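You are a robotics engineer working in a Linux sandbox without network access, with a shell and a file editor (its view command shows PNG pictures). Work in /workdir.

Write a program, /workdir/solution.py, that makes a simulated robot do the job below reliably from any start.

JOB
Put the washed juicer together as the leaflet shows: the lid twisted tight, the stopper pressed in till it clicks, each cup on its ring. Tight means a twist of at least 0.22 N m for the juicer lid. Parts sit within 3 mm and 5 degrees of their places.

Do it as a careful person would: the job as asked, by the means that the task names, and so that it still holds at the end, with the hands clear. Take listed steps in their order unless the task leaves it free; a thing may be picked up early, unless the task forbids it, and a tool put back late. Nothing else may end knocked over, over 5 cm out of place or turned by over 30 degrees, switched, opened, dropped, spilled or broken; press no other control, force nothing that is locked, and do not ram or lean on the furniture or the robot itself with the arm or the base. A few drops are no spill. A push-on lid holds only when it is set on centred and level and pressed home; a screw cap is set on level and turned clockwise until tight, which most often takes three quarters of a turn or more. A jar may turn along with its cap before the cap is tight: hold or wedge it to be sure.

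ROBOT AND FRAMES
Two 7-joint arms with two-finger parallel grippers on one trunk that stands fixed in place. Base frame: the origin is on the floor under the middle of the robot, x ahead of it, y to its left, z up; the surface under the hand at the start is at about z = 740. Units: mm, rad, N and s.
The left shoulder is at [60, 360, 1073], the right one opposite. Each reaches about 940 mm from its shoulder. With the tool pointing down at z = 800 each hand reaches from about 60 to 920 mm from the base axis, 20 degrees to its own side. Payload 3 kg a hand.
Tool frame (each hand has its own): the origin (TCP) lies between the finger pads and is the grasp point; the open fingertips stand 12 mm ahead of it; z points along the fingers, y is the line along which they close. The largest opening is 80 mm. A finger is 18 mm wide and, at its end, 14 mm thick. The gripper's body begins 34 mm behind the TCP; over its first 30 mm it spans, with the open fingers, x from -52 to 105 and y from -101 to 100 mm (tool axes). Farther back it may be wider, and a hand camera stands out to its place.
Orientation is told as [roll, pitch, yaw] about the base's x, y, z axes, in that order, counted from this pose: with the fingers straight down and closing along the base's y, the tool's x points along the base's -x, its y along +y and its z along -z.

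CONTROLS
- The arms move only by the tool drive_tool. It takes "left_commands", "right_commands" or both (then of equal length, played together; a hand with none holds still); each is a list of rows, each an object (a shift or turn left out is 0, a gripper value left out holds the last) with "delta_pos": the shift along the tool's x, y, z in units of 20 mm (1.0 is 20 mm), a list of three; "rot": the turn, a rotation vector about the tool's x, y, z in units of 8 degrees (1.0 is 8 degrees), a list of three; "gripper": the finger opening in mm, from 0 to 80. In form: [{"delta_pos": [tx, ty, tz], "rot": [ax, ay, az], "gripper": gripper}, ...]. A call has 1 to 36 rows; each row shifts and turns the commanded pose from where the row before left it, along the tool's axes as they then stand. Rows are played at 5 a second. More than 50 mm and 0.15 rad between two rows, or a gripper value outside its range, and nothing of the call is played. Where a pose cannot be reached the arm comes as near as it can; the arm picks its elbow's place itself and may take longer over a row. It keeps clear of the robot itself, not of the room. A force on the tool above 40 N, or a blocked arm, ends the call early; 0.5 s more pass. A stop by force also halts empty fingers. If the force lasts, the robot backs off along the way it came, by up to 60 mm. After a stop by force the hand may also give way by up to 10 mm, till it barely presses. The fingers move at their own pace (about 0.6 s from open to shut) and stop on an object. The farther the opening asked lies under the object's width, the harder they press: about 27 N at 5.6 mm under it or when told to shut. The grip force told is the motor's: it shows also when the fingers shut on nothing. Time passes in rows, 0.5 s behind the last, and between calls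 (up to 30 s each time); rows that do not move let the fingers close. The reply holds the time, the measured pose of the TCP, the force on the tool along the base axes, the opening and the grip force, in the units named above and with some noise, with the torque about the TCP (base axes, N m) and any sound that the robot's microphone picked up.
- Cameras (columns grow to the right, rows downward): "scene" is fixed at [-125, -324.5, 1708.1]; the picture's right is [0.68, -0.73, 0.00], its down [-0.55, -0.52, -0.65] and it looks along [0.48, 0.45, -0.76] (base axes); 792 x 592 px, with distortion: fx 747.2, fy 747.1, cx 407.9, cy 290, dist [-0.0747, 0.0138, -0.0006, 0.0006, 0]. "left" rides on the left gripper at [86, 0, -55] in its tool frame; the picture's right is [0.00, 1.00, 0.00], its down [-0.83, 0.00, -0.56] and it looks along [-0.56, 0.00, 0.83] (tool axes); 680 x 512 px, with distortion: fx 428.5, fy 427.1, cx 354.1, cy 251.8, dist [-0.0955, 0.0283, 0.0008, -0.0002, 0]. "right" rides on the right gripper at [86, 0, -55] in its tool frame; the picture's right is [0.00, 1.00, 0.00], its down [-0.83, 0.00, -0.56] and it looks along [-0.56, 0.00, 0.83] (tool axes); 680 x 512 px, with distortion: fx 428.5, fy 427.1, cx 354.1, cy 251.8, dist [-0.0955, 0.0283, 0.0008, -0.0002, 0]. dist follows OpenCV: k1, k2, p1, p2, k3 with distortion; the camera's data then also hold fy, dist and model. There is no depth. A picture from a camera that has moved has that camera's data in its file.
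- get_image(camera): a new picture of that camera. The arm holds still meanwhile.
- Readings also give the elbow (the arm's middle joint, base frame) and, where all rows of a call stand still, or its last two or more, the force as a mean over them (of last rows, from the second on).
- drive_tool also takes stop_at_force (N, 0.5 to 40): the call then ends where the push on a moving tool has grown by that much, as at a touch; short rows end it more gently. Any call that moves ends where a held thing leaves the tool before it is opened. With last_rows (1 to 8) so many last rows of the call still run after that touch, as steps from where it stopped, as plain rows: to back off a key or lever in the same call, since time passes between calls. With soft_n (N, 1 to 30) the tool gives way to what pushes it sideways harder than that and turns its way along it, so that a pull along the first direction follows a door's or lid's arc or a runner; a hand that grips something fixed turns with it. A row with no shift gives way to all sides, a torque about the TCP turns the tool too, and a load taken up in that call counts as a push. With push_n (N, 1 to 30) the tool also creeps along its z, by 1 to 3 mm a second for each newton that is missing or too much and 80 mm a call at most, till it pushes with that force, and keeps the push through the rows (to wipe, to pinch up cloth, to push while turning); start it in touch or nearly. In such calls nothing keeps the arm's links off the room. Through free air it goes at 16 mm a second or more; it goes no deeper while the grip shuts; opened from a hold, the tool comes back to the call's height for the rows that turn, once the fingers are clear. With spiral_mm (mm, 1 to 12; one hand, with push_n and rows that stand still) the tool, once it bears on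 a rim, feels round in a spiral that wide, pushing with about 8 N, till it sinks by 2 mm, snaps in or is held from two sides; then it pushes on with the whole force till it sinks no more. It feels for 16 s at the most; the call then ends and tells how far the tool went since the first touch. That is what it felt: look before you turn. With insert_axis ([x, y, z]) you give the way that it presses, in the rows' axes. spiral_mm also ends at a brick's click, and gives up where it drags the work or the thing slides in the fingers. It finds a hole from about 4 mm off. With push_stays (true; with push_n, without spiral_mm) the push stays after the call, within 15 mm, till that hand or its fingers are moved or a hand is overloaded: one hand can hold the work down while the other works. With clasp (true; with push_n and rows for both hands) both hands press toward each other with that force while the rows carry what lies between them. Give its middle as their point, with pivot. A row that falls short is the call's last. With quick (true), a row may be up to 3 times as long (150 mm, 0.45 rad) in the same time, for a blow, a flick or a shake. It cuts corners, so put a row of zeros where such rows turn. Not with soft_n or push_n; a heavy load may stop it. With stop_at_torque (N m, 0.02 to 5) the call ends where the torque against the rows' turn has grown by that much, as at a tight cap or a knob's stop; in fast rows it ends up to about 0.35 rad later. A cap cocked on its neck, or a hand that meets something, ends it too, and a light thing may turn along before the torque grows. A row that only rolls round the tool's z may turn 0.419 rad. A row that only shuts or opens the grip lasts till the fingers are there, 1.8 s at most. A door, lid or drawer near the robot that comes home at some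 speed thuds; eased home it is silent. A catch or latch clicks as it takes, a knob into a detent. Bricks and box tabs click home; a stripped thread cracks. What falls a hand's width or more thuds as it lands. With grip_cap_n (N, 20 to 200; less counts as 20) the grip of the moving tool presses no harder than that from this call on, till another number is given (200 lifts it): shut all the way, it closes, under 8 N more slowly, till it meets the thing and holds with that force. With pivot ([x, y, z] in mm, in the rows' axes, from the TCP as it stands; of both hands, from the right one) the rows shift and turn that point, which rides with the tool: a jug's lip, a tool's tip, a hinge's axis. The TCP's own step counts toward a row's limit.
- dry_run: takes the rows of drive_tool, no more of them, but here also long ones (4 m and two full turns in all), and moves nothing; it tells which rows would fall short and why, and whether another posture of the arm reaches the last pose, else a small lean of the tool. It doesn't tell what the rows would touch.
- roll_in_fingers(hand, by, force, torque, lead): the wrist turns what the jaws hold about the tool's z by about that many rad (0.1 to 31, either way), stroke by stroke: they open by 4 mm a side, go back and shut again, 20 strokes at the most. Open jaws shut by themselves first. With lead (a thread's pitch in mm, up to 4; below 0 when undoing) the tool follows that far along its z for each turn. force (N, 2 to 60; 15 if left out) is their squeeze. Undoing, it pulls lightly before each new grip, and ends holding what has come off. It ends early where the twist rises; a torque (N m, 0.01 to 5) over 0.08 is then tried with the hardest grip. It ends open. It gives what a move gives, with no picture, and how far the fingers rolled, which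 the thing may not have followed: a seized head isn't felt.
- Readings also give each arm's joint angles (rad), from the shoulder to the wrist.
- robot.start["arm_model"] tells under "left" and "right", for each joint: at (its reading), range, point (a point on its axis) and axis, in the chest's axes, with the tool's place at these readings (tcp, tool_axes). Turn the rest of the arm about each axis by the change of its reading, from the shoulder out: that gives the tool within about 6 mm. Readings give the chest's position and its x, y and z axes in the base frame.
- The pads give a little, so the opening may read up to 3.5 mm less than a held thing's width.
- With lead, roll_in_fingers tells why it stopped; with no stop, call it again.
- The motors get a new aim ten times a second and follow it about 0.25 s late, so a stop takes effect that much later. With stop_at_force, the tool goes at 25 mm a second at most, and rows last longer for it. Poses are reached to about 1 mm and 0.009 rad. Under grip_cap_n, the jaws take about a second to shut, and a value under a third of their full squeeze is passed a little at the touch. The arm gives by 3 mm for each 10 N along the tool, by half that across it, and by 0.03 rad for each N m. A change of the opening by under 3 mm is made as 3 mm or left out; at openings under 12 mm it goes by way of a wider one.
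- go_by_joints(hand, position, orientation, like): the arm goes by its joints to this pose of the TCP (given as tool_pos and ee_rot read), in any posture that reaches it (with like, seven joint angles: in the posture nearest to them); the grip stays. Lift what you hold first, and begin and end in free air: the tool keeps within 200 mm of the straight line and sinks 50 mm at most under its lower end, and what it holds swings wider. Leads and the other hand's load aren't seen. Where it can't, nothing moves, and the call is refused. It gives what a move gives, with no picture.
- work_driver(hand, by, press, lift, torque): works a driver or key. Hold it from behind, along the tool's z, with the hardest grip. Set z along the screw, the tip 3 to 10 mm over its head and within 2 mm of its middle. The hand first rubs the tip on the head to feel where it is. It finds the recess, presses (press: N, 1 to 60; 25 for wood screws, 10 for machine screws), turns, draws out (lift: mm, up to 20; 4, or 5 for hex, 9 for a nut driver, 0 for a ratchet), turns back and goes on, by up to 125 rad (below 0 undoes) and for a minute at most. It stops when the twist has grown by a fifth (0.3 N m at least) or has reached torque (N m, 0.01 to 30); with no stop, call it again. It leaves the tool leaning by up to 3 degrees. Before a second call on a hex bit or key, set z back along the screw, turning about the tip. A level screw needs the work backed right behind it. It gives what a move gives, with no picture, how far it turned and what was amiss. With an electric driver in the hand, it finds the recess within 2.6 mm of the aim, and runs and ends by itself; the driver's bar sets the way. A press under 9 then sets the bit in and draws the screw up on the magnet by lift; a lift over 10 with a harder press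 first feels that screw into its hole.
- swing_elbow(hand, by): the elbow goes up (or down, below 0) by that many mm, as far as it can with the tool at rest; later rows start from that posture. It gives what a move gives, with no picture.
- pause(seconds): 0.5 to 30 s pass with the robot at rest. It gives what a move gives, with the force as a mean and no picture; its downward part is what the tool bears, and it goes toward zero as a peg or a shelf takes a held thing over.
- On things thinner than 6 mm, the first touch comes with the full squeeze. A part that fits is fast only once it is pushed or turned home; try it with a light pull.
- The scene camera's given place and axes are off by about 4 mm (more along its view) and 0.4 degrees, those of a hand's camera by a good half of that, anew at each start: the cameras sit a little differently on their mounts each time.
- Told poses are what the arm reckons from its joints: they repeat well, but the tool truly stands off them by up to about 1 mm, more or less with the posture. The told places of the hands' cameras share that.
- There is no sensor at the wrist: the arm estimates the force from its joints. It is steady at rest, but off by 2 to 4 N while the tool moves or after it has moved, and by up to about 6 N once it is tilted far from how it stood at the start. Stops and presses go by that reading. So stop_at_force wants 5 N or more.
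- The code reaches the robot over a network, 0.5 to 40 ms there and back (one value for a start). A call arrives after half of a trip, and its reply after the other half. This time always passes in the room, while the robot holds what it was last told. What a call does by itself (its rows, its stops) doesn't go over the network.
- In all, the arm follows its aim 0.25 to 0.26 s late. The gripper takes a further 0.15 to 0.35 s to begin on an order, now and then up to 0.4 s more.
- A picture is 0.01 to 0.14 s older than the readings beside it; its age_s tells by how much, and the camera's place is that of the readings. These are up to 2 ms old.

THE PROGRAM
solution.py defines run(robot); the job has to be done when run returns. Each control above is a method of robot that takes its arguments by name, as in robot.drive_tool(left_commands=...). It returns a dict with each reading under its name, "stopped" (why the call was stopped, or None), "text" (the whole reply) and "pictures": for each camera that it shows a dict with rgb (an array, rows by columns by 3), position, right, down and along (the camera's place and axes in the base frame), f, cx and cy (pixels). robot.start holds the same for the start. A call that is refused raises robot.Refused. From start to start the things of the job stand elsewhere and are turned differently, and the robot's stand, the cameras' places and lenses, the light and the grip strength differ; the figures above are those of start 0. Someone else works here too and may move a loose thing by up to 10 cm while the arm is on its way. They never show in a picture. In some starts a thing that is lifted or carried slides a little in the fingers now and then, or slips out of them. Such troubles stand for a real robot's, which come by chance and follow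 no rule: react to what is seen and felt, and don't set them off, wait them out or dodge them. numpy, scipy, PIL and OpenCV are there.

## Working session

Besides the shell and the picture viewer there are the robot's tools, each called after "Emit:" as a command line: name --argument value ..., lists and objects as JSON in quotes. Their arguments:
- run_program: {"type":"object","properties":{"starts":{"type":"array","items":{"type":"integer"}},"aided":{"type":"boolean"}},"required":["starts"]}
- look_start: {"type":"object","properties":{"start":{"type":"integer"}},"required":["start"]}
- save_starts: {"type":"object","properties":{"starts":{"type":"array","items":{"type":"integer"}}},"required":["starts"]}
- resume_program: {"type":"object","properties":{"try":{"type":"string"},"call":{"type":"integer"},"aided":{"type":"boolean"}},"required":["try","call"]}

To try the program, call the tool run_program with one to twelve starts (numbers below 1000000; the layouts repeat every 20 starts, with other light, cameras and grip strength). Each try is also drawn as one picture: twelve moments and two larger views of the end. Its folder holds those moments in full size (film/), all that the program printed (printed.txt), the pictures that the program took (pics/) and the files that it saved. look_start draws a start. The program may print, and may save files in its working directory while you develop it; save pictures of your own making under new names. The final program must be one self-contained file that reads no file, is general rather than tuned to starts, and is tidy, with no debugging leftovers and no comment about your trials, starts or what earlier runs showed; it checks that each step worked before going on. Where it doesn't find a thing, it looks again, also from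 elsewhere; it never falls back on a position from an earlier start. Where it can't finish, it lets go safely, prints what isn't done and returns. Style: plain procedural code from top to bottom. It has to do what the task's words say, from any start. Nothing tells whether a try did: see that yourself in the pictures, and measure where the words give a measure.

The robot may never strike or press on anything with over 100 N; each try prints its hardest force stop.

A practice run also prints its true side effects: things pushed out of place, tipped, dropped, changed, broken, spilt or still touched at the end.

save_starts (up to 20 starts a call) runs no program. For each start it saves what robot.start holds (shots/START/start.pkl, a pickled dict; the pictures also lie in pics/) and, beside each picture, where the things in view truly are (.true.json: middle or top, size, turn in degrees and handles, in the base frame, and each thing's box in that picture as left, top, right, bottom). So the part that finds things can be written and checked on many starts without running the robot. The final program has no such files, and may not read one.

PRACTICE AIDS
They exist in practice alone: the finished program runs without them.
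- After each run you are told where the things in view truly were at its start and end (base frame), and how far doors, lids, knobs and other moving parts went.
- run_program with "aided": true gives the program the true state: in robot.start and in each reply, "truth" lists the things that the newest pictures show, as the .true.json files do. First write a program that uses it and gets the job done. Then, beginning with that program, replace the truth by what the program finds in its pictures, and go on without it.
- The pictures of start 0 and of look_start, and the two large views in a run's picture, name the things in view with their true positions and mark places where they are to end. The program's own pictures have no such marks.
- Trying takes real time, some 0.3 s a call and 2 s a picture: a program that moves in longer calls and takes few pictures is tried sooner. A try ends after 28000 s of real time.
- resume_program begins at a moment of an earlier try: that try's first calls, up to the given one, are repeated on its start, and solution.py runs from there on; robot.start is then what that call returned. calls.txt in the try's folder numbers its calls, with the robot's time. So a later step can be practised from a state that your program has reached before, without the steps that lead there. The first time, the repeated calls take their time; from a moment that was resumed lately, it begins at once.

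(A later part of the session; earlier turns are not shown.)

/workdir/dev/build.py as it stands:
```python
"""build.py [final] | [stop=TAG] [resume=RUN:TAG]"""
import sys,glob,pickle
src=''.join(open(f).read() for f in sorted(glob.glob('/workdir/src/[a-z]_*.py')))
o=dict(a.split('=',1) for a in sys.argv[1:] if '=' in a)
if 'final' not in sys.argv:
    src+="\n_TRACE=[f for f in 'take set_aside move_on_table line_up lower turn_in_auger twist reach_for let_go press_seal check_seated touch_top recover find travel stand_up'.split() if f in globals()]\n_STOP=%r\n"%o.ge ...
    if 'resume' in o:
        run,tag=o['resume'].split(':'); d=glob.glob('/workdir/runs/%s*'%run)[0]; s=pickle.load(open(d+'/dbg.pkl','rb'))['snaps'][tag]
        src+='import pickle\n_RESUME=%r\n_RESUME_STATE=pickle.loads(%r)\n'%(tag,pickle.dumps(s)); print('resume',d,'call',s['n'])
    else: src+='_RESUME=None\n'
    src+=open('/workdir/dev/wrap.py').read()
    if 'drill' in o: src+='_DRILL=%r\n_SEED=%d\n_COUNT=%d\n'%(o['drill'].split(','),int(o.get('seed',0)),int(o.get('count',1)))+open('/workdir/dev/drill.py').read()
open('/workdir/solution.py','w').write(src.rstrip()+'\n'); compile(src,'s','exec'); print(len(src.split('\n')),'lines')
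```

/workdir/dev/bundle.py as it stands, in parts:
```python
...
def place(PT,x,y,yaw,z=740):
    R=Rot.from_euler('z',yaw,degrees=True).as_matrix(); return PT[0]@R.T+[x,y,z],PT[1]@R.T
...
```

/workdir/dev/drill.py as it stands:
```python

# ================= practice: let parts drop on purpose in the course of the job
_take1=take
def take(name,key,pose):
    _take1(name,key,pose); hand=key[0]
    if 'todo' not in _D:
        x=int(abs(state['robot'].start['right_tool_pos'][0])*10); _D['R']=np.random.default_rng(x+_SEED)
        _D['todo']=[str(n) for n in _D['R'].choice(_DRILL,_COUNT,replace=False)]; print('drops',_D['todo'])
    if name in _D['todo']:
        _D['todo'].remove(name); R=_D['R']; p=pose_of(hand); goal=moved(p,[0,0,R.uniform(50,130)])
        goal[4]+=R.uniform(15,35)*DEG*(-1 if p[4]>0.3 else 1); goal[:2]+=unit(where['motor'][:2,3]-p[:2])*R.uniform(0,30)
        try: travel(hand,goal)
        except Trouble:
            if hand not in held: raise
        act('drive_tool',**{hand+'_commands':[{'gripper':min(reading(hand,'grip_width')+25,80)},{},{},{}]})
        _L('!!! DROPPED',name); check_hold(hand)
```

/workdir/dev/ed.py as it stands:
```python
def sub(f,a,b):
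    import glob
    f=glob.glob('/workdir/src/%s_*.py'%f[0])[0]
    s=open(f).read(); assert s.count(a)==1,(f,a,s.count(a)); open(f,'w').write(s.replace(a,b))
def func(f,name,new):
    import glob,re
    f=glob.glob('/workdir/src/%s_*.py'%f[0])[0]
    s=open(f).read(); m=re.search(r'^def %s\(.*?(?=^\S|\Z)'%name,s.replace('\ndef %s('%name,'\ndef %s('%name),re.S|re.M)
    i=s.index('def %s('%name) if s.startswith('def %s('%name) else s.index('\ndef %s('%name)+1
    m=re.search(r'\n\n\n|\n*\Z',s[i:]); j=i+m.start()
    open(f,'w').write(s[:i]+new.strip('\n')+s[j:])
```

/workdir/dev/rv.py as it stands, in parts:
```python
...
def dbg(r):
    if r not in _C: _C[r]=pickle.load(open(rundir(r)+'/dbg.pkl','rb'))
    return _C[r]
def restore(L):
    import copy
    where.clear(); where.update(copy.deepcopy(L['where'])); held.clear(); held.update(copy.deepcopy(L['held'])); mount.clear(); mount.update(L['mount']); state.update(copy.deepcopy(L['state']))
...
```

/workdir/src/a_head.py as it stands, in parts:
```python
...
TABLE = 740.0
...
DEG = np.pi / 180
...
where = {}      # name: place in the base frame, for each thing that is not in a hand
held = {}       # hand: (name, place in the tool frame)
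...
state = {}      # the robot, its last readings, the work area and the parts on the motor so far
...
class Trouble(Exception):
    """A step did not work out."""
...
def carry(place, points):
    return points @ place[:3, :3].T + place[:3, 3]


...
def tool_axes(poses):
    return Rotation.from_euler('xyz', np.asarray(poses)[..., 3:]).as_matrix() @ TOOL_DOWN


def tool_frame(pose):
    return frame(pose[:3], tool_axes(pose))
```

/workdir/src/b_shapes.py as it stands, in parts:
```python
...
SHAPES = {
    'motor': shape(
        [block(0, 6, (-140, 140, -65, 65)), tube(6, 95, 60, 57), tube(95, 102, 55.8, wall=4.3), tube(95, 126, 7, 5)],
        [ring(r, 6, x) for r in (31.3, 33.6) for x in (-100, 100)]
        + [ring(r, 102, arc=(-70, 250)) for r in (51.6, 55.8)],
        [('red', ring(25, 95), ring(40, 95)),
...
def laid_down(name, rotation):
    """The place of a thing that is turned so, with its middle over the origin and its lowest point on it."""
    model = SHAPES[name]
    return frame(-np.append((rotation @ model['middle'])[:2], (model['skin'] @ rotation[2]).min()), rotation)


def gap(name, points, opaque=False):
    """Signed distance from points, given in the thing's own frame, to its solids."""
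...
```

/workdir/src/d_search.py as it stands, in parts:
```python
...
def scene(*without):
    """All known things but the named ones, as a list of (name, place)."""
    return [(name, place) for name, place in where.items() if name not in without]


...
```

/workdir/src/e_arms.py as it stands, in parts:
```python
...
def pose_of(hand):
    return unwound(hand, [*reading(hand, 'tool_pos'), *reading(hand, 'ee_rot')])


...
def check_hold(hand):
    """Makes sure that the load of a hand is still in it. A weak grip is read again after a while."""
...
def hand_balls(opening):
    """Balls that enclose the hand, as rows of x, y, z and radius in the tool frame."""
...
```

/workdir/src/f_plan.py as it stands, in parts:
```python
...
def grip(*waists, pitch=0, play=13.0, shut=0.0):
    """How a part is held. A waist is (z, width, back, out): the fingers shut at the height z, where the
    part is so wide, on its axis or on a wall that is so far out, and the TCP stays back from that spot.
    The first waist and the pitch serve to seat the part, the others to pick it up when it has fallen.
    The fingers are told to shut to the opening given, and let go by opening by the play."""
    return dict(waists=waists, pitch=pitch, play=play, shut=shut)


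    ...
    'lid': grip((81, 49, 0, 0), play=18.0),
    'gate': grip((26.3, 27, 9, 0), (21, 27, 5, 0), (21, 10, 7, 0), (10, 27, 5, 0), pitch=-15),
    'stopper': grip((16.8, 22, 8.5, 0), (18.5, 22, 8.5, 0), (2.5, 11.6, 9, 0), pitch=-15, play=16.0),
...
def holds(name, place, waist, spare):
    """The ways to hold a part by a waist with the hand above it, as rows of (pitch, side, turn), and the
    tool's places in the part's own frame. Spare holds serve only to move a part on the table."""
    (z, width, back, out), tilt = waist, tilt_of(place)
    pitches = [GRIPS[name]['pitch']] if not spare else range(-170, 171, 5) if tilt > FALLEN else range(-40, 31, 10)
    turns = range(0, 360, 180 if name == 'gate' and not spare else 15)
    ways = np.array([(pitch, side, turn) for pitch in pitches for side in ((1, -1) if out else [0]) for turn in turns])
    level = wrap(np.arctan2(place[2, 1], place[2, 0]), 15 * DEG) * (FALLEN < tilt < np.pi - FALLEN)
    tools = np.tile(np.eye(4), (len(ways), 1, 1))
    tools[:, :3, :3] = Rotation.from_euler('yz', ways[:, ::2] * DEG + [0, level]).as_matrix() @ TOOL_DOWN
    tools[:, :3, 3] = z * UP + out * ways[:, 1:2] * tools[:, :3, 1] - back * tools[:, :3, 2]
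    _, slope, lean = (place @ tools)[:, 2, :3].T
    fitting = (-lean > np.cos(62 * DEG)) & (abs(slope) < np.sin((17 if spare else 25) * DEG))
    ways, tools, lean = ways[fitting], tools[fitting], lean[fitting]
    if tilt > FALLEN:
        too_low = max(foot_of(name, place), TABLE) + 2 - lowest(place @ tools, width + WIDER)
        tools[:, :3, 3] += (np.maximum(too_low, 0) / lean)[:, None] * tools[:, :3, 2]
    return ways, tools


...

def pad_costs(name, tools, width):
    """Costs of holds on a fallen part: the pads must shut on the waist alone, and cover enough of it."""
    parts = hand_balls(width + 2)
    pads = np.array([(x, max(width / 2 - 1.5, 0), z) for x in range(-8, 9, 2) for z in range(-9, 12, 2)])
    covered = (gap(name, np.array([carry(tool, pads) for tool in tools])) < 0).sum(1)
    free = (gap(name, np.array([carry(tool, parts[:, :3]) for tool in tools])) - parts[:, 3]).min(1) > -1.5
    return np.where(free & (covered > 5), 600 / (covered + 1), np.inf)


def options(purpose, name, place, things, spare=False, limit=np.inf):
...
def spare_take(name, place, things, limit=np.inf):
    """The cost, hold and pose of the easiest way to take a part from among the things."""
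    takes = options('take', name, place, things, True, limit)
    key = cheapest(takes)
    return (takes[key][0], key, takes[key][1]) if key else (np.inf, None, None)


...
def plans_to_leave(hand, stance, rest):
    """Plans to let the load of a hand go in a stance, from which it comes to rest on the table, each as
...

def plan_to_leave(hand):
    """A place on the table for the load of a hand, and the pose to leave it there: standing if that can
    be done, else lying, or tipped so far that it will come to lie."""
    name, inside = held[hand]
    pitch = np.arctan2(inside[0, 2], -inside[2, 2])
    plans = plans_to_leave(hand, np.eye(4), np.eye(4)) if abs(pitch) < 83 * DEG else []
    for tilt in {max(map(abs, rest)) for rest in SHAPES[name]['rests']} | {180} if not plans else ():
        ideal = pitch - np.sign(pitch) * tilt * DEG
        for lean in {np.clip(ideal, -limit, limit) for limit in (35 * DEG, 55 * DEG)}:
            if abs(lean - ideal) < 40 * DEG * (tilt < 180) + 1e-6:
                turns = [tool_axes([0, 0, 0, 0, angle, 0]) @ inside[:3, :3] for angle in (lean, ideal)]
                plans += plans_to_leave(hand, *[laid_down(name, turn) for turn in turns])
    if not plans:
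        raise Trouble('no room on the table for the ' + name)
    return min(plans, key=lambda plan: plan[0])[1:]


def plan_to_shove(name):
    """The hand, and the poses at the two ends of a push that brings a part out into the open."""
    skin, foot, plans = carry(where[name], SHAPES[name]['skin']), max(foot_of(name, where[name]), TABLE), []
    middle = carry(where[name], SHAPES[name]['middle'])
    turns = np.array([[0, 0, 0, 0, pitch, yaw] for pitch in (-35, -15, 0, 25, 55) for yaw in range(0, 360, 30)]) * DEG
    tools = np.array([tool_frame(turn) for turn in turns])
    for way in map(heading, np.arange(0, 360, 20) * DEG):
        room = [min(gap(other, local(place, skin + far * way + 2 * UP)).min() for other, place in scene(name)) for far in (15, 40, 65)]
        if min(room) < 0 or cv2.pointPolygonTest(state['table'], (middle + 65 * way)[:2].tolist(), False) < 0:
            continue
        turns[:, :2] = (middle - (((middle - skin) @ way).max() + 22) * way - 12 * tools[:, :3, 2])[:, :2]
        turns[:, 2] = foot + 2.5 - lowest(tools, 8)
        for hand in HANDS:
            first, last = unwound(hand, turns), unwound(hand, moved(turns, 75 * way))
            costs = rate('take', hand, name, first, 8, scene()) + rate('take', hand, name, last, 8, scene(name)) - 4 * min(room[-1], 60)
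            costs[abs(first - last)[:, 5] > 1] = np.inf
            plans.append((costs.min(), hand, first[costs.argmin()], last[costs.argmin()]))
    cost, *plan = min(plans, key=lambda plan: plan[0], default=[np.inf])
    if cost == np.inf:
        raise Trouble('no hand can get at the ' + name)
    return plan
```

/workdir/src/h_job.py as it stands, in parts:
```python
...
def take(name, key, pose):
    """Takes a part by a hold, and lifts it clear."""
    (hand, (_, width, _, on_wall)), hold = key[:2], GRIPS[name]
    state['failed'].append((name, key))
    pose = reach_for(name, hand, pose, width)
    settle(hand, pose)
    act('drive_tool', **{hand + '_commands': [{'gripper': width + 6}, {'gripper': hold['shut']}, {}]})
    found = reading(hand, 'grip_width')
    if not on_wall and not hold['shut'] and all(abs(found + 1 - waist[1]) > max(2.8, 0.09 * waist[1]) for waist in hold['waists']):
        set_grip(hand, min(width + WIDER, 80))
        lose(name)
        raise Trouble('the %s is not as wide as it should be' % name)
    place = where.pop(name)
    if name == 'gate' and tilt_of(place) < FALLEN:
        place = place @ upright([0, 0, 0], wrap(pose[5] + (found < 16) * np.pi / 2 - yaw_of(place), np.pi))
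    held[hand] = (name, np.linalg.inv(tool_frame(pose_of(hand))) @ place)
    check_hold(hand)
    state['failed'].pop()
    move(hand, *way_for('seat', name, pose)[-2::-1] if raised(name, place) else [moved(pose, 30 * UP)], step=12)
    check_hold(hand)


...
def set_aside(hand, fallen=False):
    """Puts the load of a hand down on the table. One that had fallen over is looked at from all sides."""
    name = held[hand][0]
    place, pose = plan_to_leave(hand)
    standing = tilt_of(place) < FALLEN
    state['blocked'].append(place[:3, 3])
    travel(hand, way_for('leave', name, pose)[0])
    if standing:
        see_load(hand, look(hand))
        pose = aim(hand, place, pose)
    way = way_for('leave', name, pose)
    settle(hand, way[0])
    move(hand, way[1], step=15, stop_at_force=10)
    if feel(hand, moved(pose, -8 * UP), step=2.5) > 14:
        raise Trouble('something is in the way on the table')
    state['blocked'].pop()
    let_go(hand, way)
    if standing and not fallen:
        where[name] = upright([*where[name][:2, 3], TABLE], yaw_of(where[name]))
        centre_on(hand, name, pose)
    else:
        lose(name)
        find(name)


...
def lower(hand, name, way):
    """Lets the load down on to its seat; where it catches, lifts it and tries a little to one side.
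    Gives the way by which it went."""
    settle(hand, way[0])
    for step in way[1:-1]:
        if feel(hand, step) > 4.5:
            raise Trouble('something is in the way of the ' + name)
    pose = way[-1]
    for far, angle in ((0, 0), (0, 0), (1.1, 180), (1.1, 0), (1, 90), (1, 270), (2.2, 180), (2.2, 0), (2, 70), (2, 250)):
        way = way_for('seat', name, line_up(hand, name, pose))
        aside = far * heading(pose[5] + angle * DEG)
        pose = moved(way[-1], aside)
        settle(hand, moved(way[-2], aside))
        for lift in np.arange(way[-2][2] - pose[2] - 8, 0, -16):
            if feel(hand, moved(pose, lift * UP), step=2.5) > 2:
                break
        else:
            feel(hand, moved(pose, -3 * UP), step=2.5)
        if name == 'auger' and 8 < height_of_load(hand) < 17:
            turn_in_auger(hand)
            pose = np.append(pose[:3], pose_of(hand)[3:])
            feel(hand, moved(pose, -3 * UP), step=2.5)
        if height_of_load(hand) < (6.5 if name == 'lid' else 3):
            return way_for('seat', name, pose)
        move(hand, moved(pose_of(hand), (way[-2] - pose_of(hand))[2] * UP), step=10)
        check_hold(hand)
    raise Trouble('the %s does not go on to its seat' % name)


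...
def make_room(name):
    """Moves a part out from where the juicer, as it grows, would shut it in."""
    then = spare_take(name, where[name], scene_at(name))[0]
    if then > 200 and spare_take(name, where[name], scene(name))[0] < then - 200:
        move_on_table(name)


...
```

```bash
cd /workdir; awk '$1>=289 && $1<=345' runs/028_start61/log.txt | cut -c1-170; awk '$1>=316 && $1<=328' runs/028_start63/log.txt | cut -c1-170
```

```text
 289  401.5    search gate q 0.81 [404.5, 329.7] ERR [0.5, -0.3, -1.5] yaw 0.3 truetilt 180 age 0
 289  401.5    fallen gate q 0.50 tilt 90 ERR [-0.1, 0.4, -0.4] yaw -0.2 truetilt 180 age 0 spots [[404.0, 329.0]] cpu 2
 289  401.5    fit gate q 0.82 moved [0.0, 0.0, -0.3] yaw -0.1 tilt 0.0 ERR [0.6, -0.3, -1.7] yaw 0.2 truetilt 180 age 0
 289  401.5    fit gate q 0.83 moved [-0.2, 0.2, 1.5] yaw -0.2 tilt 179.6 ERR [0.5, -0.1, 0.1] yaw 0.1 truetilt 180 age 0
 289  401.5 move_on_table gate
 289  401.5 take gate ('left', (10, 27, 5, 0), -130, 0, 0)
 289  401.5 reach_for gate left
 290  406.7      . l 1 [396.7, 323.0, 821.8] [-0.5, 21.8, 44.7] F [0.6, 0.2, 0.9] Tz 0.18 w 47.9 0.2 el 10 
 290  406.7 travel left
 292  408.9      . l 7 [441.8, 379.1, 893.5] [-0.1, 50.0, 53.2] F [3.7, -0.4, 0.2] Tz -0.15 w 47.9 0.1 el 17 
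 293  409.8      . l 2 [440.9, 378.8, 813.9] [-0.9, 49.8, 52.5] F [0.1, 0.7, 2.4] Tz 0.18 w 47.9 0.1 el 29 
 294  409.8    fit gate q 0.82 moved [0.1, 0.1, 0.5] yaw 0.3 tilt 179.9 ERR [0.4, -0.1, 0.6] yaw 0.4 truetilt 180 age 0
 295  411.7      . l 2 [427.1, 360.6, 794.1] [0.0, 49.7, 53.3] F [1.8, 2.3, 2.4] Tz 0.18 w 47.9 0.1 el 33 
 296  414.0      . l 9 [406.6, 333.4, 765.9] [-0.1, 50.2, 53.2] F [1.2, 2.4, 2.6] Tz 0.16 w 47.9 0.0 el 42 
 297  414.0    fit gate q 0.79 moved [-0.2, -0.2, 0.7] yaw 0.1 tilt 179.0 ERR [0.4, -0.0, 1.3] yaw 0.5 truetilt 180 age 0
 298  415.0      . l 1 [406.5, 333.3, 766.8] [0.8, 49.2, 54.5] F [3.1, 2.8, 3.0] Tz 0.06 w 47.9 0.1 el 40 
 299  415.7      . l 1 [406.6, 333.1, 766.9] [0.0, 49.2, 53.3] F [3.3, 2.2, 1.9] Tz 0.03 w 47.9 0.1 el 41 
 300  417.2      . l 3 [407.1, 332.5, 766.8] [0.1, 49.2, 53.3] F [2.5, 2.6, 0.8] Tz 0.07 w 24.8 32.4 el 41 
 301  418.4      . l 3 [406.2, 333.1, 796.8] [0.2, 48.7, 53.4] F [1.1, 3.5, -0.6] Tz 0.2 w 24.8 32.0 el 33 
 301  418.4 set_aside left
 301  418.4 travel left
 303  430.3      . l 12 [445.3, 331.7, 906.8] [-0.2, 50.2, 0.2] F [-1.2, 0.2, 2.0] Tz 0.05 w 24.8 33.1 el 34 
 304  431.4      . l 3 [446.1, 330.9, 810.1] [0.0, 50.0, -0.2] F [-0.8, 0.3, 3.0] Tz 0.09 w 24.8 32.1 el 54 
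 305  432.4      . l 1 [444.9, 331.6, 810.6] [0.4, 50.4, 0.6] F [-0.4, 1.3, 1.5] Tz 0.06 w 24.8 31.7 el 53 
 306  433.1      . l 1 [445.1, 331.6, 810.6] [-0.7, 50.2, -0.8] F [-1.5, 0.6, 1.4] Tz -0.07 w 24.8 31.4 el 54 
 307  434.9      . l 3 [446.0, 331.3, 777.2] [0.0, 50.1, -0.2] F [1.5, 1.0, 3.4] Tz 0.18 w 24.8 31.9 el 58 
 308  436.8      . l 8 [446.3, 330.9, 766.5] [0.0, 50.1, 0.3] F [0.7, 0.4, 4.4] Tz 0.14 w 24.8 32.3 el 59 stopped in row 6 (left hand): the force on the tool changed by a
 309  437.8      . l 4 [446.2, 331.0, 766.5] [0.0, 50.1, 0.3] F [0.6, 0.3, 4.0] Tz 0.1 w 24.8 32.2 el 58 stopped in row 3 (left hand): the force on the tool changed by as
 309  437.8 let_go left
 310  438.9      . l 1 [446.2, 331.0, 766.5] [0.0, 50.1, 0.3] F [0.5, 0.3, 3.7] Tz 0.11 w 37.7 0.1 el 58 
 311  441.1      . l 3 [445.8, 330.8, 810.4] [0.0, 50.1, 0.3] F [0.9, 0.0, 2.0] Tz 0.03 w 37.7 0.1 el 52 
 311  441.1 find gate
 312  442.9      . l 1 [445.8, 330.8, 810.4] [0.0, 50.1, 0.3] F [0.9, 0.2, 2.3] Tz 0.05 w 79.9 0.1 el 52 
 312  442.9 travel left
 314  446.0      . l 13 [429.8, 345.2, 939.5] [0.0, 22.0, -45.3] F [2.4, 0.2, 0.4] Tz 0.09 w 79.9 0.0 el 21 
 315  446.0 travel left
 317  448.6      . l 9 [422.7, 331.4, 940.2] [0.5, 22.1, 0.2] F [1.0, 0.3, 2.1] Tz 0.08 w 79.9 0.2 el 16 
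 318  448.6 travel left
 320  451.1      . l 9 [429.0, 318.6, 940.5] [-0.1, 22.3, 45.2] F [1.5, 0.1, -0.7] Tz 0.0 w 79.9 0.0 el 18 
 321  451.1    search gate q 0.81 [441.3, 330.9] ERR [-0.7, -0.1, -0.1] yaw -0.2 truetilt 179 age 12
 321  451.1    fallen gate q 0.48 tilt 90 ERR [-0.7, 1.4, 1.0] yaw 1.0 truetilt 179 age 12 spots [[440.0, 330.0], [440.0, 346.0], [440.0, 314.0], [456.0, 330.0]] cpu 9
 321  451.1 travel left
 323  464.2      . l 13 [434.8, 337.5, 940.0] [0.2, 22.0, -45.3] F [-1.3, -0.5, 1.3] Tz -0.08 w 79.9 0.1 el 21 
 324  465.3      . l 3 [433.2, 336.6, 822.0] [-0.2, 22.1, -44.8] F [0.4, -1.9, 0.3] Tz -0.05 w 79.9 0.1 el 27 
 325  465.3 travel left
 327  468.7      . l 13 [432.0, 331.7, 820.2] [0.1, 21.9, 0.0] F [-0.4, -0.2, 3.0] Tz 0.0 w 79.9 0.0 el 26 
 328  468.7 travel left
 330  472.1      . l 13 [434.8, 323.7, 821.0] [0.0, 22.2, 44.8] F [2.3, 0.2, 2.9] Tz 0.01 w 79.9 0.2 el 21 
 331  472.1    search gate q 0.82 [441.3, 330.9] ERR [-0.7, -0.1, -0.2] yaw 0.1 truetilt 179 age 22
 331  472.1    fallen gate q 0.49 tilt 91 ERR [-0.4, 1.0, 0.3] yaw 0.3 truetilt 179 age 22 spots [[441.0, 331.0]] cpu 2
 331  472.1    fit gate q 0.82 moved [0.0, 0.0, -0.1] yaw 0.0 tilt 0.0 ERR [-0.6, -0.1, -0.3] yaw 0.1 truetilt 179 age 22
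 331  472.1    fit gate q 0.86 moved [0.3, 0.0, 1.1] yaw 0.2 tilt 179.9 ERR [-0.3, -0.1, 0.8] yaw 0.3 truetilt 179 age 22
 331  472.1 move_on_table gate
 331  472.1 take gate ('left', (10, 27, 5, 0), -125, 0, 0)
 331  472.1 reach_for gate left
 332  477.4      . l 1 [434.9, 323.7, 821.2] [0.0, 22.1, 44.8] F [1.9, 0.2, 3.0] Tz 0.01 w 47.9 0.1 el 20 
 332  477.4 travel left
 334  480.4      . l 11 [506.9, 331.7, 888.9] [-0.4, 54.8, 0.1] F [-0.5, -0.3, 1.3] Tz -0.01 w 47.9 0.1 el 51 
 335  481.5      . l 3 [507.2, 331.2, 809.2] [-0.3, 54.8, 0.2] F [0.6, -0.7, 2.1] Tz 0.11 w 47.9 0.1 el 57 
 336  481.5    fit gate q 0.83 moved [0.5, -0.2, -0.1] yaw 0.0 tilt 179.6 ERR [0.1, -0.2, 0.8] yaw 0.3 truetilt 179 age 27
 337  483.4      . l 2 [483.2, 331.2, 790.7] [1.1, 55.2, 1.1] F [0.7, 0.2, 4.3] Tz 0.1 w 47.9 0.0 el 59 
 338  485.8      . l 9 [445.9, 330.2, 765.9] [0.2, 55.5, 0.4] F [0.8, 0.1, 4.4] Tz 0.11 w 47.9 0.0 el 62 
 339  485.8    fit gate q 0.82 moved [-0.3, 0.2, 0.0] yaw 0.1 tilt 179.4 ERR [0.0, -0.1, 0.8] yaw 0.4 truetilt 179 age 30
 340  486.8      . l 1 [445.6, 331.5, 766.3] [0.1, 54.4, 0.8] F [0.8, -1.9, 4.1] Tz -0.08 w 47.9 0.1 el 62 
 341  487.5      . l 1 [446.0, 330.3, 765.1] [0.1, 54.4, 0.3] F [-0.7, -1.8, 3.7] Tz -0.03 w 47.9 0.1 el 63 
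 342  489.0      . l 3 [446.0, 330.4, 765.1] [0.1, 54.4, 0.3] F [-0.3, -1.4, 3.6] Tz 0.0 w 24.8 32.1 el 63 
 343  490.1      . l 3 [445.9, 331.2, 795.9] [0.1, 54.4, 0.3] F [1.5, 0.1, 2.1] Tz -0.03 w 24.8 31.6 el 62 
 343  490.1 set_aside left
 343  490.1 !!! set_aside no room on the table for the gate
 343  490.1 recover
 344  494.2      . l 5 [445.0, 331.2, 856.0] [0.2, 54.4, 0.3] F [0.9, 0.2, -0.1] Tz 0.0 w 24.8 31.8 el 53 
 344  494.2 set_aside left
 344  494.2 !!! set_aside no room on the table for the gate
 344  494.2 recover
 345  498.4      . l 5 [445.0, 331.2, 916.1] [0.1, 54.4, 0.3] F [0.3, 0.5, 2.1] Tz 0.01 w 24.8 31.3 el 41 
 345  498.4 set_aside left
 345  498.4 !!! set_aside no room on the table for the gate
 345  498.4 recover
 316  476.7    search gate q 0.24 [664.8, -65.9] ERR [-12.2, 4.1, 11.1] yaw -8.0 truetilt 90 age 0
 316  476.7    fallen gate q 0.64 tilt 90 ERR [0.2, 0.3, -0.4] yaw -20.3 truetilt 90 age 0 spots [[677.0, -70.0]] cpu 2
 316  476.7    fit gate q 0.64 moved [-0.0, -0.0, 0.1] yaw -3.1 tilt 90.3 ERR [0.2, 0.2, -0.3] yaw -23.4 truetilt 90 age 0
 316  476.7    fit gate q 0.60 moved [-0.2, 0.1, 0.9] yaw 82.6 tilt 93.0 ERR [0.1, 0.5, -0.3] yaw 62.3 truetilt 90 age 0
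 316  476.7 move_on_table gate
 316  476.7 take gate ('right', (26.3, 27, 9, 0), -90, 0, 165)
 316  476.7 reach_for gate right
 317  481.2      . r 1 [633.3, -113.0, 850.8] [-0.3, 0.1, 44.9] F [1.4, -0.2, 0.1] Tz -0.06 w 48.0 0.0 el 15 hardest press of base, trunk or arm so far: 70 N | stops so f
 317  481.2 travel right
 319  484.9      . r 15 [651.8, -68.8, 834.8] [-15.0, 0.5, 112.9] F [-0.1, 0.7, 0.0] Tz -0.06 w 48.0 0.0 el 40 hardest press of base, trunk or arm so far: 70 N | stops so
 320  484.9    fit gate q 0.76 moved [-0.1, -0.3, -0.9] yaw 34.2 tilt 89.7 ERR [0.1, -0.1, -1.1] yaw 10.7 truetilt 90 age 0
 321  487.0      . r 3 [657.6, -67.6, 804.4] [-14.9, -0.2, 112.4] F [-0.4, -0.2, 0.8] Tz -0.04 w 48.0 0.1 el 42 hardest press of base, trunk or arm so far: 70 N | stops s
 322  489.3      . r 9 [669.2, -61.9, 761.4] [-14.6, -0.5, 112.4] F [0.6, -1.2, 0.3] Tz 0.0 w 47.7 0.0 el 42 hardest press of base, trunk or arm so far: 70 N | stops so f
 323  489.3    fit gate q 0.74 moved [-0.6, -0.1, 0.3] yaw -15.5 tilt 90.0 ERR [-0.4, -0.1, -0.8] yaw -4.8 truetilt 90 age 0
 324  490.4      . r 1 [669.0, -62.6, 761.4] [-14.6, -0.2, 111.8] F [2.2, 1.0, 1.5] Tz 0.01 w 47.4 0.1 el 39 hardest press of base, trunk or arm so far: 70 N | stops so f
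 325  491.1      . r 1 [667.8, -62.3, 761.4] [-14.5, -0.1, 112.5] F [0.6, 1.0, 0.6] Tz -0.03 w 48.0 0.1 el 41 hardest press of base, trunk or arm so far: 70 N | stops so 
 326  492.9      . r 3 [667.8, -62.4, 761.6] [-14.5, -0.1, 112.5] F [-0.8, -0.6, 2.5] Tz -0.01 w 0.0 21.2 el 41 hardest press of base, trunk or arm so far: 70 N | stops s
 327  494.0      . r 1 [668.0, -62.6, 761.3] [-14.4, 0.0, 112.5] F [1.7, 0.9, 3.7] Tz -0.08 w 48.0 0.0 el 40 hardest press of base, trunk or arm so far: 70 N | stops so f
 327  494.0 !!! take the gate is not as wide as it should be
 327  494.0 recover
 328  497.0      . r 5 [667.6, -62.5, 820.5] [-14.5, -0.1, 112.4] F [1.0, 0.0, -0.3] Tz -0.03 w 48.3 0.1 el 44 hardest press of base, trunk or arm so far: 70 N | stops so
 328  497.0 find gate
```

```bash
cd /workdir/dev; export OMP_NUM_THREADS=1 OPENBLAS_NUM_THREADS=1; cat > t30.py <<'EOF'
from rv import *
import matplotlib; matplotlib.use('Agg')
EOF
python t30.py 2>&1 | tail -1
cat > t30.py <<'EOF'
"""top view of the scene at a snapshot: t30.py RUN:TAG ..."""
from rv import *
def topview(name=None,size=520):
    im=np.full((size,int(size*1.5),3),255,np.uint8); k=size/800
    def px(p): return np.stack([(650-p[...,1])*k,(1050-p[...,0])*k],-1).astype(np.int32)
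    for n,P in scene():
        sk=carry(P,SHAPES[n]['skin']); sk=sk[sk[:,2]<TABLE+(30 if n=='leaflet' else 999)]
        for q in px(sk): cv2.circle(im,tuple(map(int,q)),0,(0,0,255) if n==name else (90,90,90),-1)
    cv2.polylines(im,[px(state['table'])],True,(0,180,0))
    return im
if __name__=='__main__':
    ims=[]
    for a in sys.argv[1:]:
        r,tag=a.split(':'); restore(dbg(r)['snaps'][tag]); ims.append(topview('gate')); print(where['gate'].round(2))
    cv2.imwrite('/workdir/pics/a.png',np.hstack(ims))
EOF
python t30.py "028_start85:put_on gate" "028_start63:park left"
```

```text
ModuleNotFoundError: No module named 'matplotlib'
[[ 2.0000e-02 -1.0000e+00 -7.0000e-02  7.7444e+02]
 [-1.0000e-02 -7.0000e-02  1.0000e+00 -1.1308e+02]
 [-1.0000e+00 -2.0000e-02 -1.0000e-02  7.4523e+02]
 [ 0.0000e+00  0.0000e+00  0.0000e+00  1.0000e+00]]
[[ 2.0000e-02 -9.4000e-01 -3.4000e-01  6.9249e+02]
 [ 0.0000e+00 -3.4000e-01  9.4000e-01 -8.1690e+01]
 [-1.0000e+00 -2.0000e-02 -1.0000e-02  7.4503e+02]
 [ 0.0000e+00  0.0000e+00  0.0000e+00  1.0000e+00]]
```

View /workdir/pics/a.png

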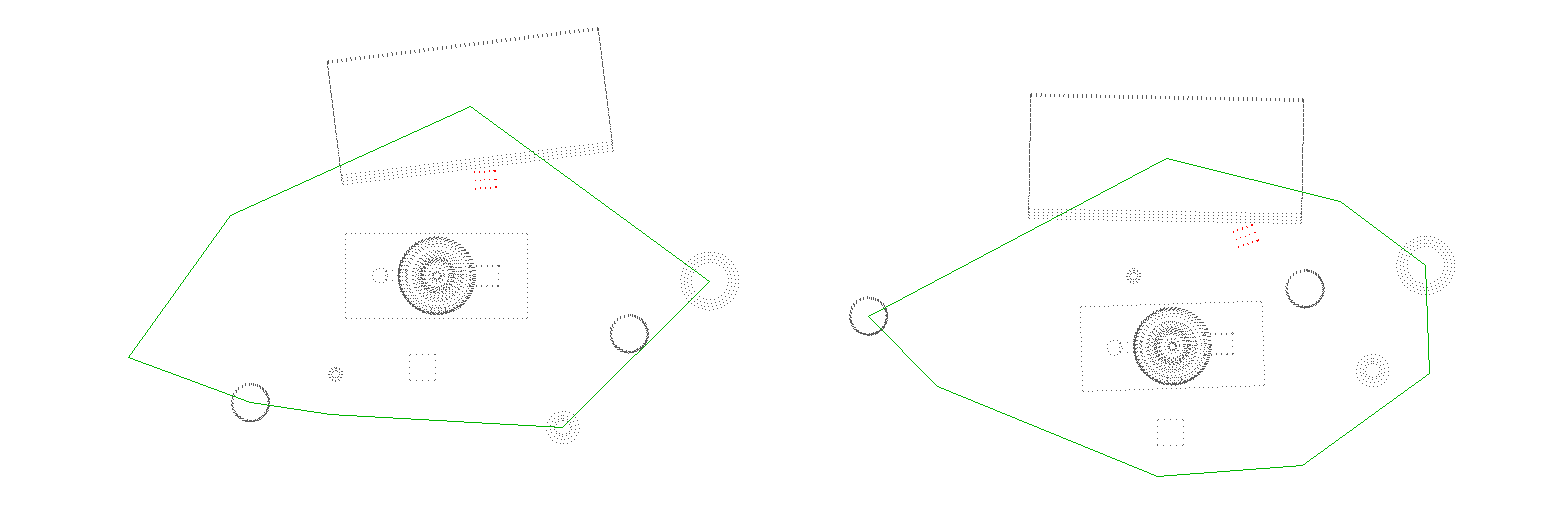

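```bash
cd /workdir/dev; export OMP_NUM_THREADS=1 OPENBLAS_NUM_THREADS=1; cat > _e.py <<'EOF'
from ed import *
func('f','pad_costs','''
def pad_costs(name, tools, width):
    """Costs of holds on a fallen part: the pads must shut on the waist alone, and each cover enough of it."""
    parts = hand_balls(width + 2)
    pads = np.array([[(x, side * max(width / 2 - 1.5, 0), z) for x in range(-8, 9, 2) for z in range(-9, 12, 2)] for side in (1, -1)])
    covered = (gap(name, np.array([carry(tool, pads) for tool in tools])) < 0).sum(2).min(1)
    free = (gap(name, np.array([carry(tool, parts[:, :3]) for tool in tools])) - parts[:, 3]).min(1) > -1.5
    return np.where(free & (covered > 5), 600 / (covered + 1), np.inf)
''')
sub('f',"for lean in {np.clip(ideal, -limit, limit) for limit in (35 * DEG, 55 * DEG)}:","for lean in {np.clip(ideal, low * DEG, high * DEG) for low, high in ((-15, 35), (-25, 50), (-45, 65))}:")
sub('f',"    turns = np.array([[0, 0, 0, 0, pitch, yaw] for pitch in (-35, -15, 0, 25, 55) for yaw in range(0, 360, 30)]) * DEG\n",
"    leans = [(0, -25), (0, 0), (0, 25), (0, 55)] + [(roll, pitch) for roll in (-35, -20, 20, 35) for pitch in (0, 25)]\n    turns = np.array([[0, 0, 0, *lean, yaw] for lean in leans for yaw in range(0, 360, 20)]) * DEG\n")
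sub('h',"(6.5 if name == 'lid' else 3)","(6.5 if name == 'lid' or 'cup' in name else 3)")
EOF
python _e.py
cat > t31.py <<'EOF'
from rv import *
import time
for a in sys.argv[1:]:
    r,tag=a.split(':'); restore(dbg(r)['snaps'][tag]); t=time.time()
    print(a,'spare',spare_take('gate',where['gate'],scene('gate'))[:2])
    try: h,f,l=plan_to_shove('gate'); print(h,f[:3].round(),(f[3:]/DEG).round(),l[:3].round(),time.time()-t)
    except Trouble as e: print(e,time.time()-t)
EOF
python t31.py "028_start85:put_on gate" "028_start85:make_room stopper" "028_start63:park left"
```

```text
028_start85:put_on gate spare (inf, None)
right [ 780. -143.  769.] [35.  0.  0.] [767. -69. 769.] 5.406859874725342
028_start85:make_room stopper spare (inf, None)
right [ 780. -143.  769.] [35.  0.  0.] [767. -69. 769.] 4.995663166046143
028_start63:park left spare (inf, None)
no hand can get at the gate 4.704667091369629
```

```bash
cd /workdir/dev; export OMP_NUM_THREADS=1 OPENBLAS_NUM_THREADS=1; cat > _e.py <<'EOF'
from ed import *
sub('f','''    The first waist and the pitch serve to seat the part, the others to pick it up when it has fallen.
    The fingers are told to shut to the opening given, and let go by opening by the play."""''',
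'''    The first waist and the pitch serve to seat the part, the others to pick it up when it has fallen;
    one that is as wide as the part is high stands for a hold by its two ends. The fingers are told to
    shut to the opening given, and let go by opening by the play."""''')
sub('f',"(21, 10, 7, 0), (10, 27, 5, 0), pitch=-15)","(21, 10, 7, 0), (10, 27, 5, 0), (16, 32, 5, 0), pitch=-15)")
sub('f','''    turns = range(0, 360, 180 if name == 'gate' and not spare else 15)
    ways = np.array([(pitch, side, turn) for pitch in pitches for side in ((1, -1) if out else [0]) for turn in turns])
''','''    turns, endwise = range(0, 360, 180 if name == 'gate' and not spare else 15), width == SHAPES[name]['height']
    ways = np.array([(pitch, side, turn) for pitch in ([0] if endwise else pitches)
                     for side in ((1, -1) if out or endwise else [0]) for turn in turns])
''')
sub('f',"Rotation.from_euler('yz', ways[:, ::2] * DEG + [0, level])","Rotation.from_euler('xyz', ways[:, [1, 0, 2]] * [90 * endwise, 1, 1] * DEG + [0, 0, level])")
func('f','plan_to_leave','''
def plan_to_leave(hand):
    """A place on the table for the load of a hand, and the pose to leave it there: standing if that can
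    be done, else as it was found, or lying, or tipped so far that it will come to lie."""
    name, inside = held[hand]
    pitch, endwise = np.arctan2(inside[0, 2], -inside[2, 2]), abs(inside[1, 2]) > 0.7
    plans = plans_to_leave(hand, np.eye(4), np.eye(4)) if abs(pitch) < 83 * DEG and not endwise else []
    if not plans:
        stances = [(state['found'], state['found'])]
        for tilt in () if endwise else {max(map(abs, rest)) for rest in SHAPES[name]['rests']} - {180}:
            ideal = pitch - np.sign(pitch) * tilt * DEG
            leans = {np.clip(ideal, low * DEG, high * DEG) for low, high in ((-15, 35), (-25, 50), (-45, 65))}
            stances += [[tool_axes([0, 0, 0, 0, angle, 0]) @ inside[:3, :3] for angle in (lean, ideal)]
                        for lean in leans if abs(lean - ideal) < 40 * DEG]
        plans = [plan for turns in stances for plan in plans_to_leave(hand, *[laid_down(name, turn) for turn in turns])]
    if not plans:
        raise Trouble('no room on the table for the ' + name)
    return min(plans, key=lambda plan: plan[0])[1:]
''')
sub('h',"    held[hand] = (name, np.linalg.inv(tool_frame(pose_of(hand))) @ place)\n    check_hold(hand)\n    state['failed'].pop()",
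"    held[hand], state['found'] = (name, np.linalg.inv(tool_frame(pose_of(hand))) @ place), place[:3, :3]\n    check_hold(hand)\n    state['failed'].pop()")
sub('h',"scene(name))[0] < then - 200:","scene(name))[0] <= then - 200:")
EOF
python _e.py;  python t31.py "028_start85:put_on gate" "028_start85:make_room stopper" "028_start63:park left"
(python fake2.py gate 0 40 > /tmp/f1.txt 2>&1 &) ; python fake2.py stopper 0 40 > /tmp/f2.txt 2>&1; sleep 30; cat /tmp/f1.txt /tmp/f2.txt
```

```text
028_start85:put_on gate spare (inf, None)
right [ 780. -143.  769.] [35.  0.  0.] [767. -69. 769.] 5.490399122238159
028_start85:make_room stopper spare (np.float64(884.0595105502256), ('right', (16, 32, 5, 0), 0, 1, 75))
right [ 780. -143.  769.] [35.  0.  0.] [767. -69. 769.] 5.21406626701355
028_start63:park left spare (np.float64(1121.6340044171318), ('right', (16, 32, 5, 0), 0, 1, 75))
no hand can get at the gate 4.6038243770599365
stopper ok 40/40 takes 2.2 256s
```

```bash
sleep 120; cat /tmp/f1.txt
```

```text
  gate 5 (0, 90) [730.0, 34.0] [Trouble: no hand can get at the gate]
  gate 6 (0, 90) [642.0, -50.0] [Trouble: no hand can get at the gate]
  gate 10 (90, 0) [628.0, 9.0] [Trouble: no hand can get at the gate]
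  gate 11 (90, 0) [694.0, 49.0] [Trouble: no hand can get at the gate]
  gate 25 (0, 90) [715.0, -1.0] [Trouble: no hand can get at the gate]
  gate 26 (0, 90) [641.0, -134.0] SHOVE r p0, t90, [Trouble: no hand can get at the gate]
  gate 30 (0, 90) [640.0, 47.0] [Trouble: no hand can get at the gate]
gate ok 33/40 takes 2.5 309s
```

```bash
cd /workdir; python dev/build.py "drill=gate,gate,stopper,stopper,auger,pusher,strainer,hopper,pulp cup,juice cup" seed=1 count=1
```

```text
1844 lines
```

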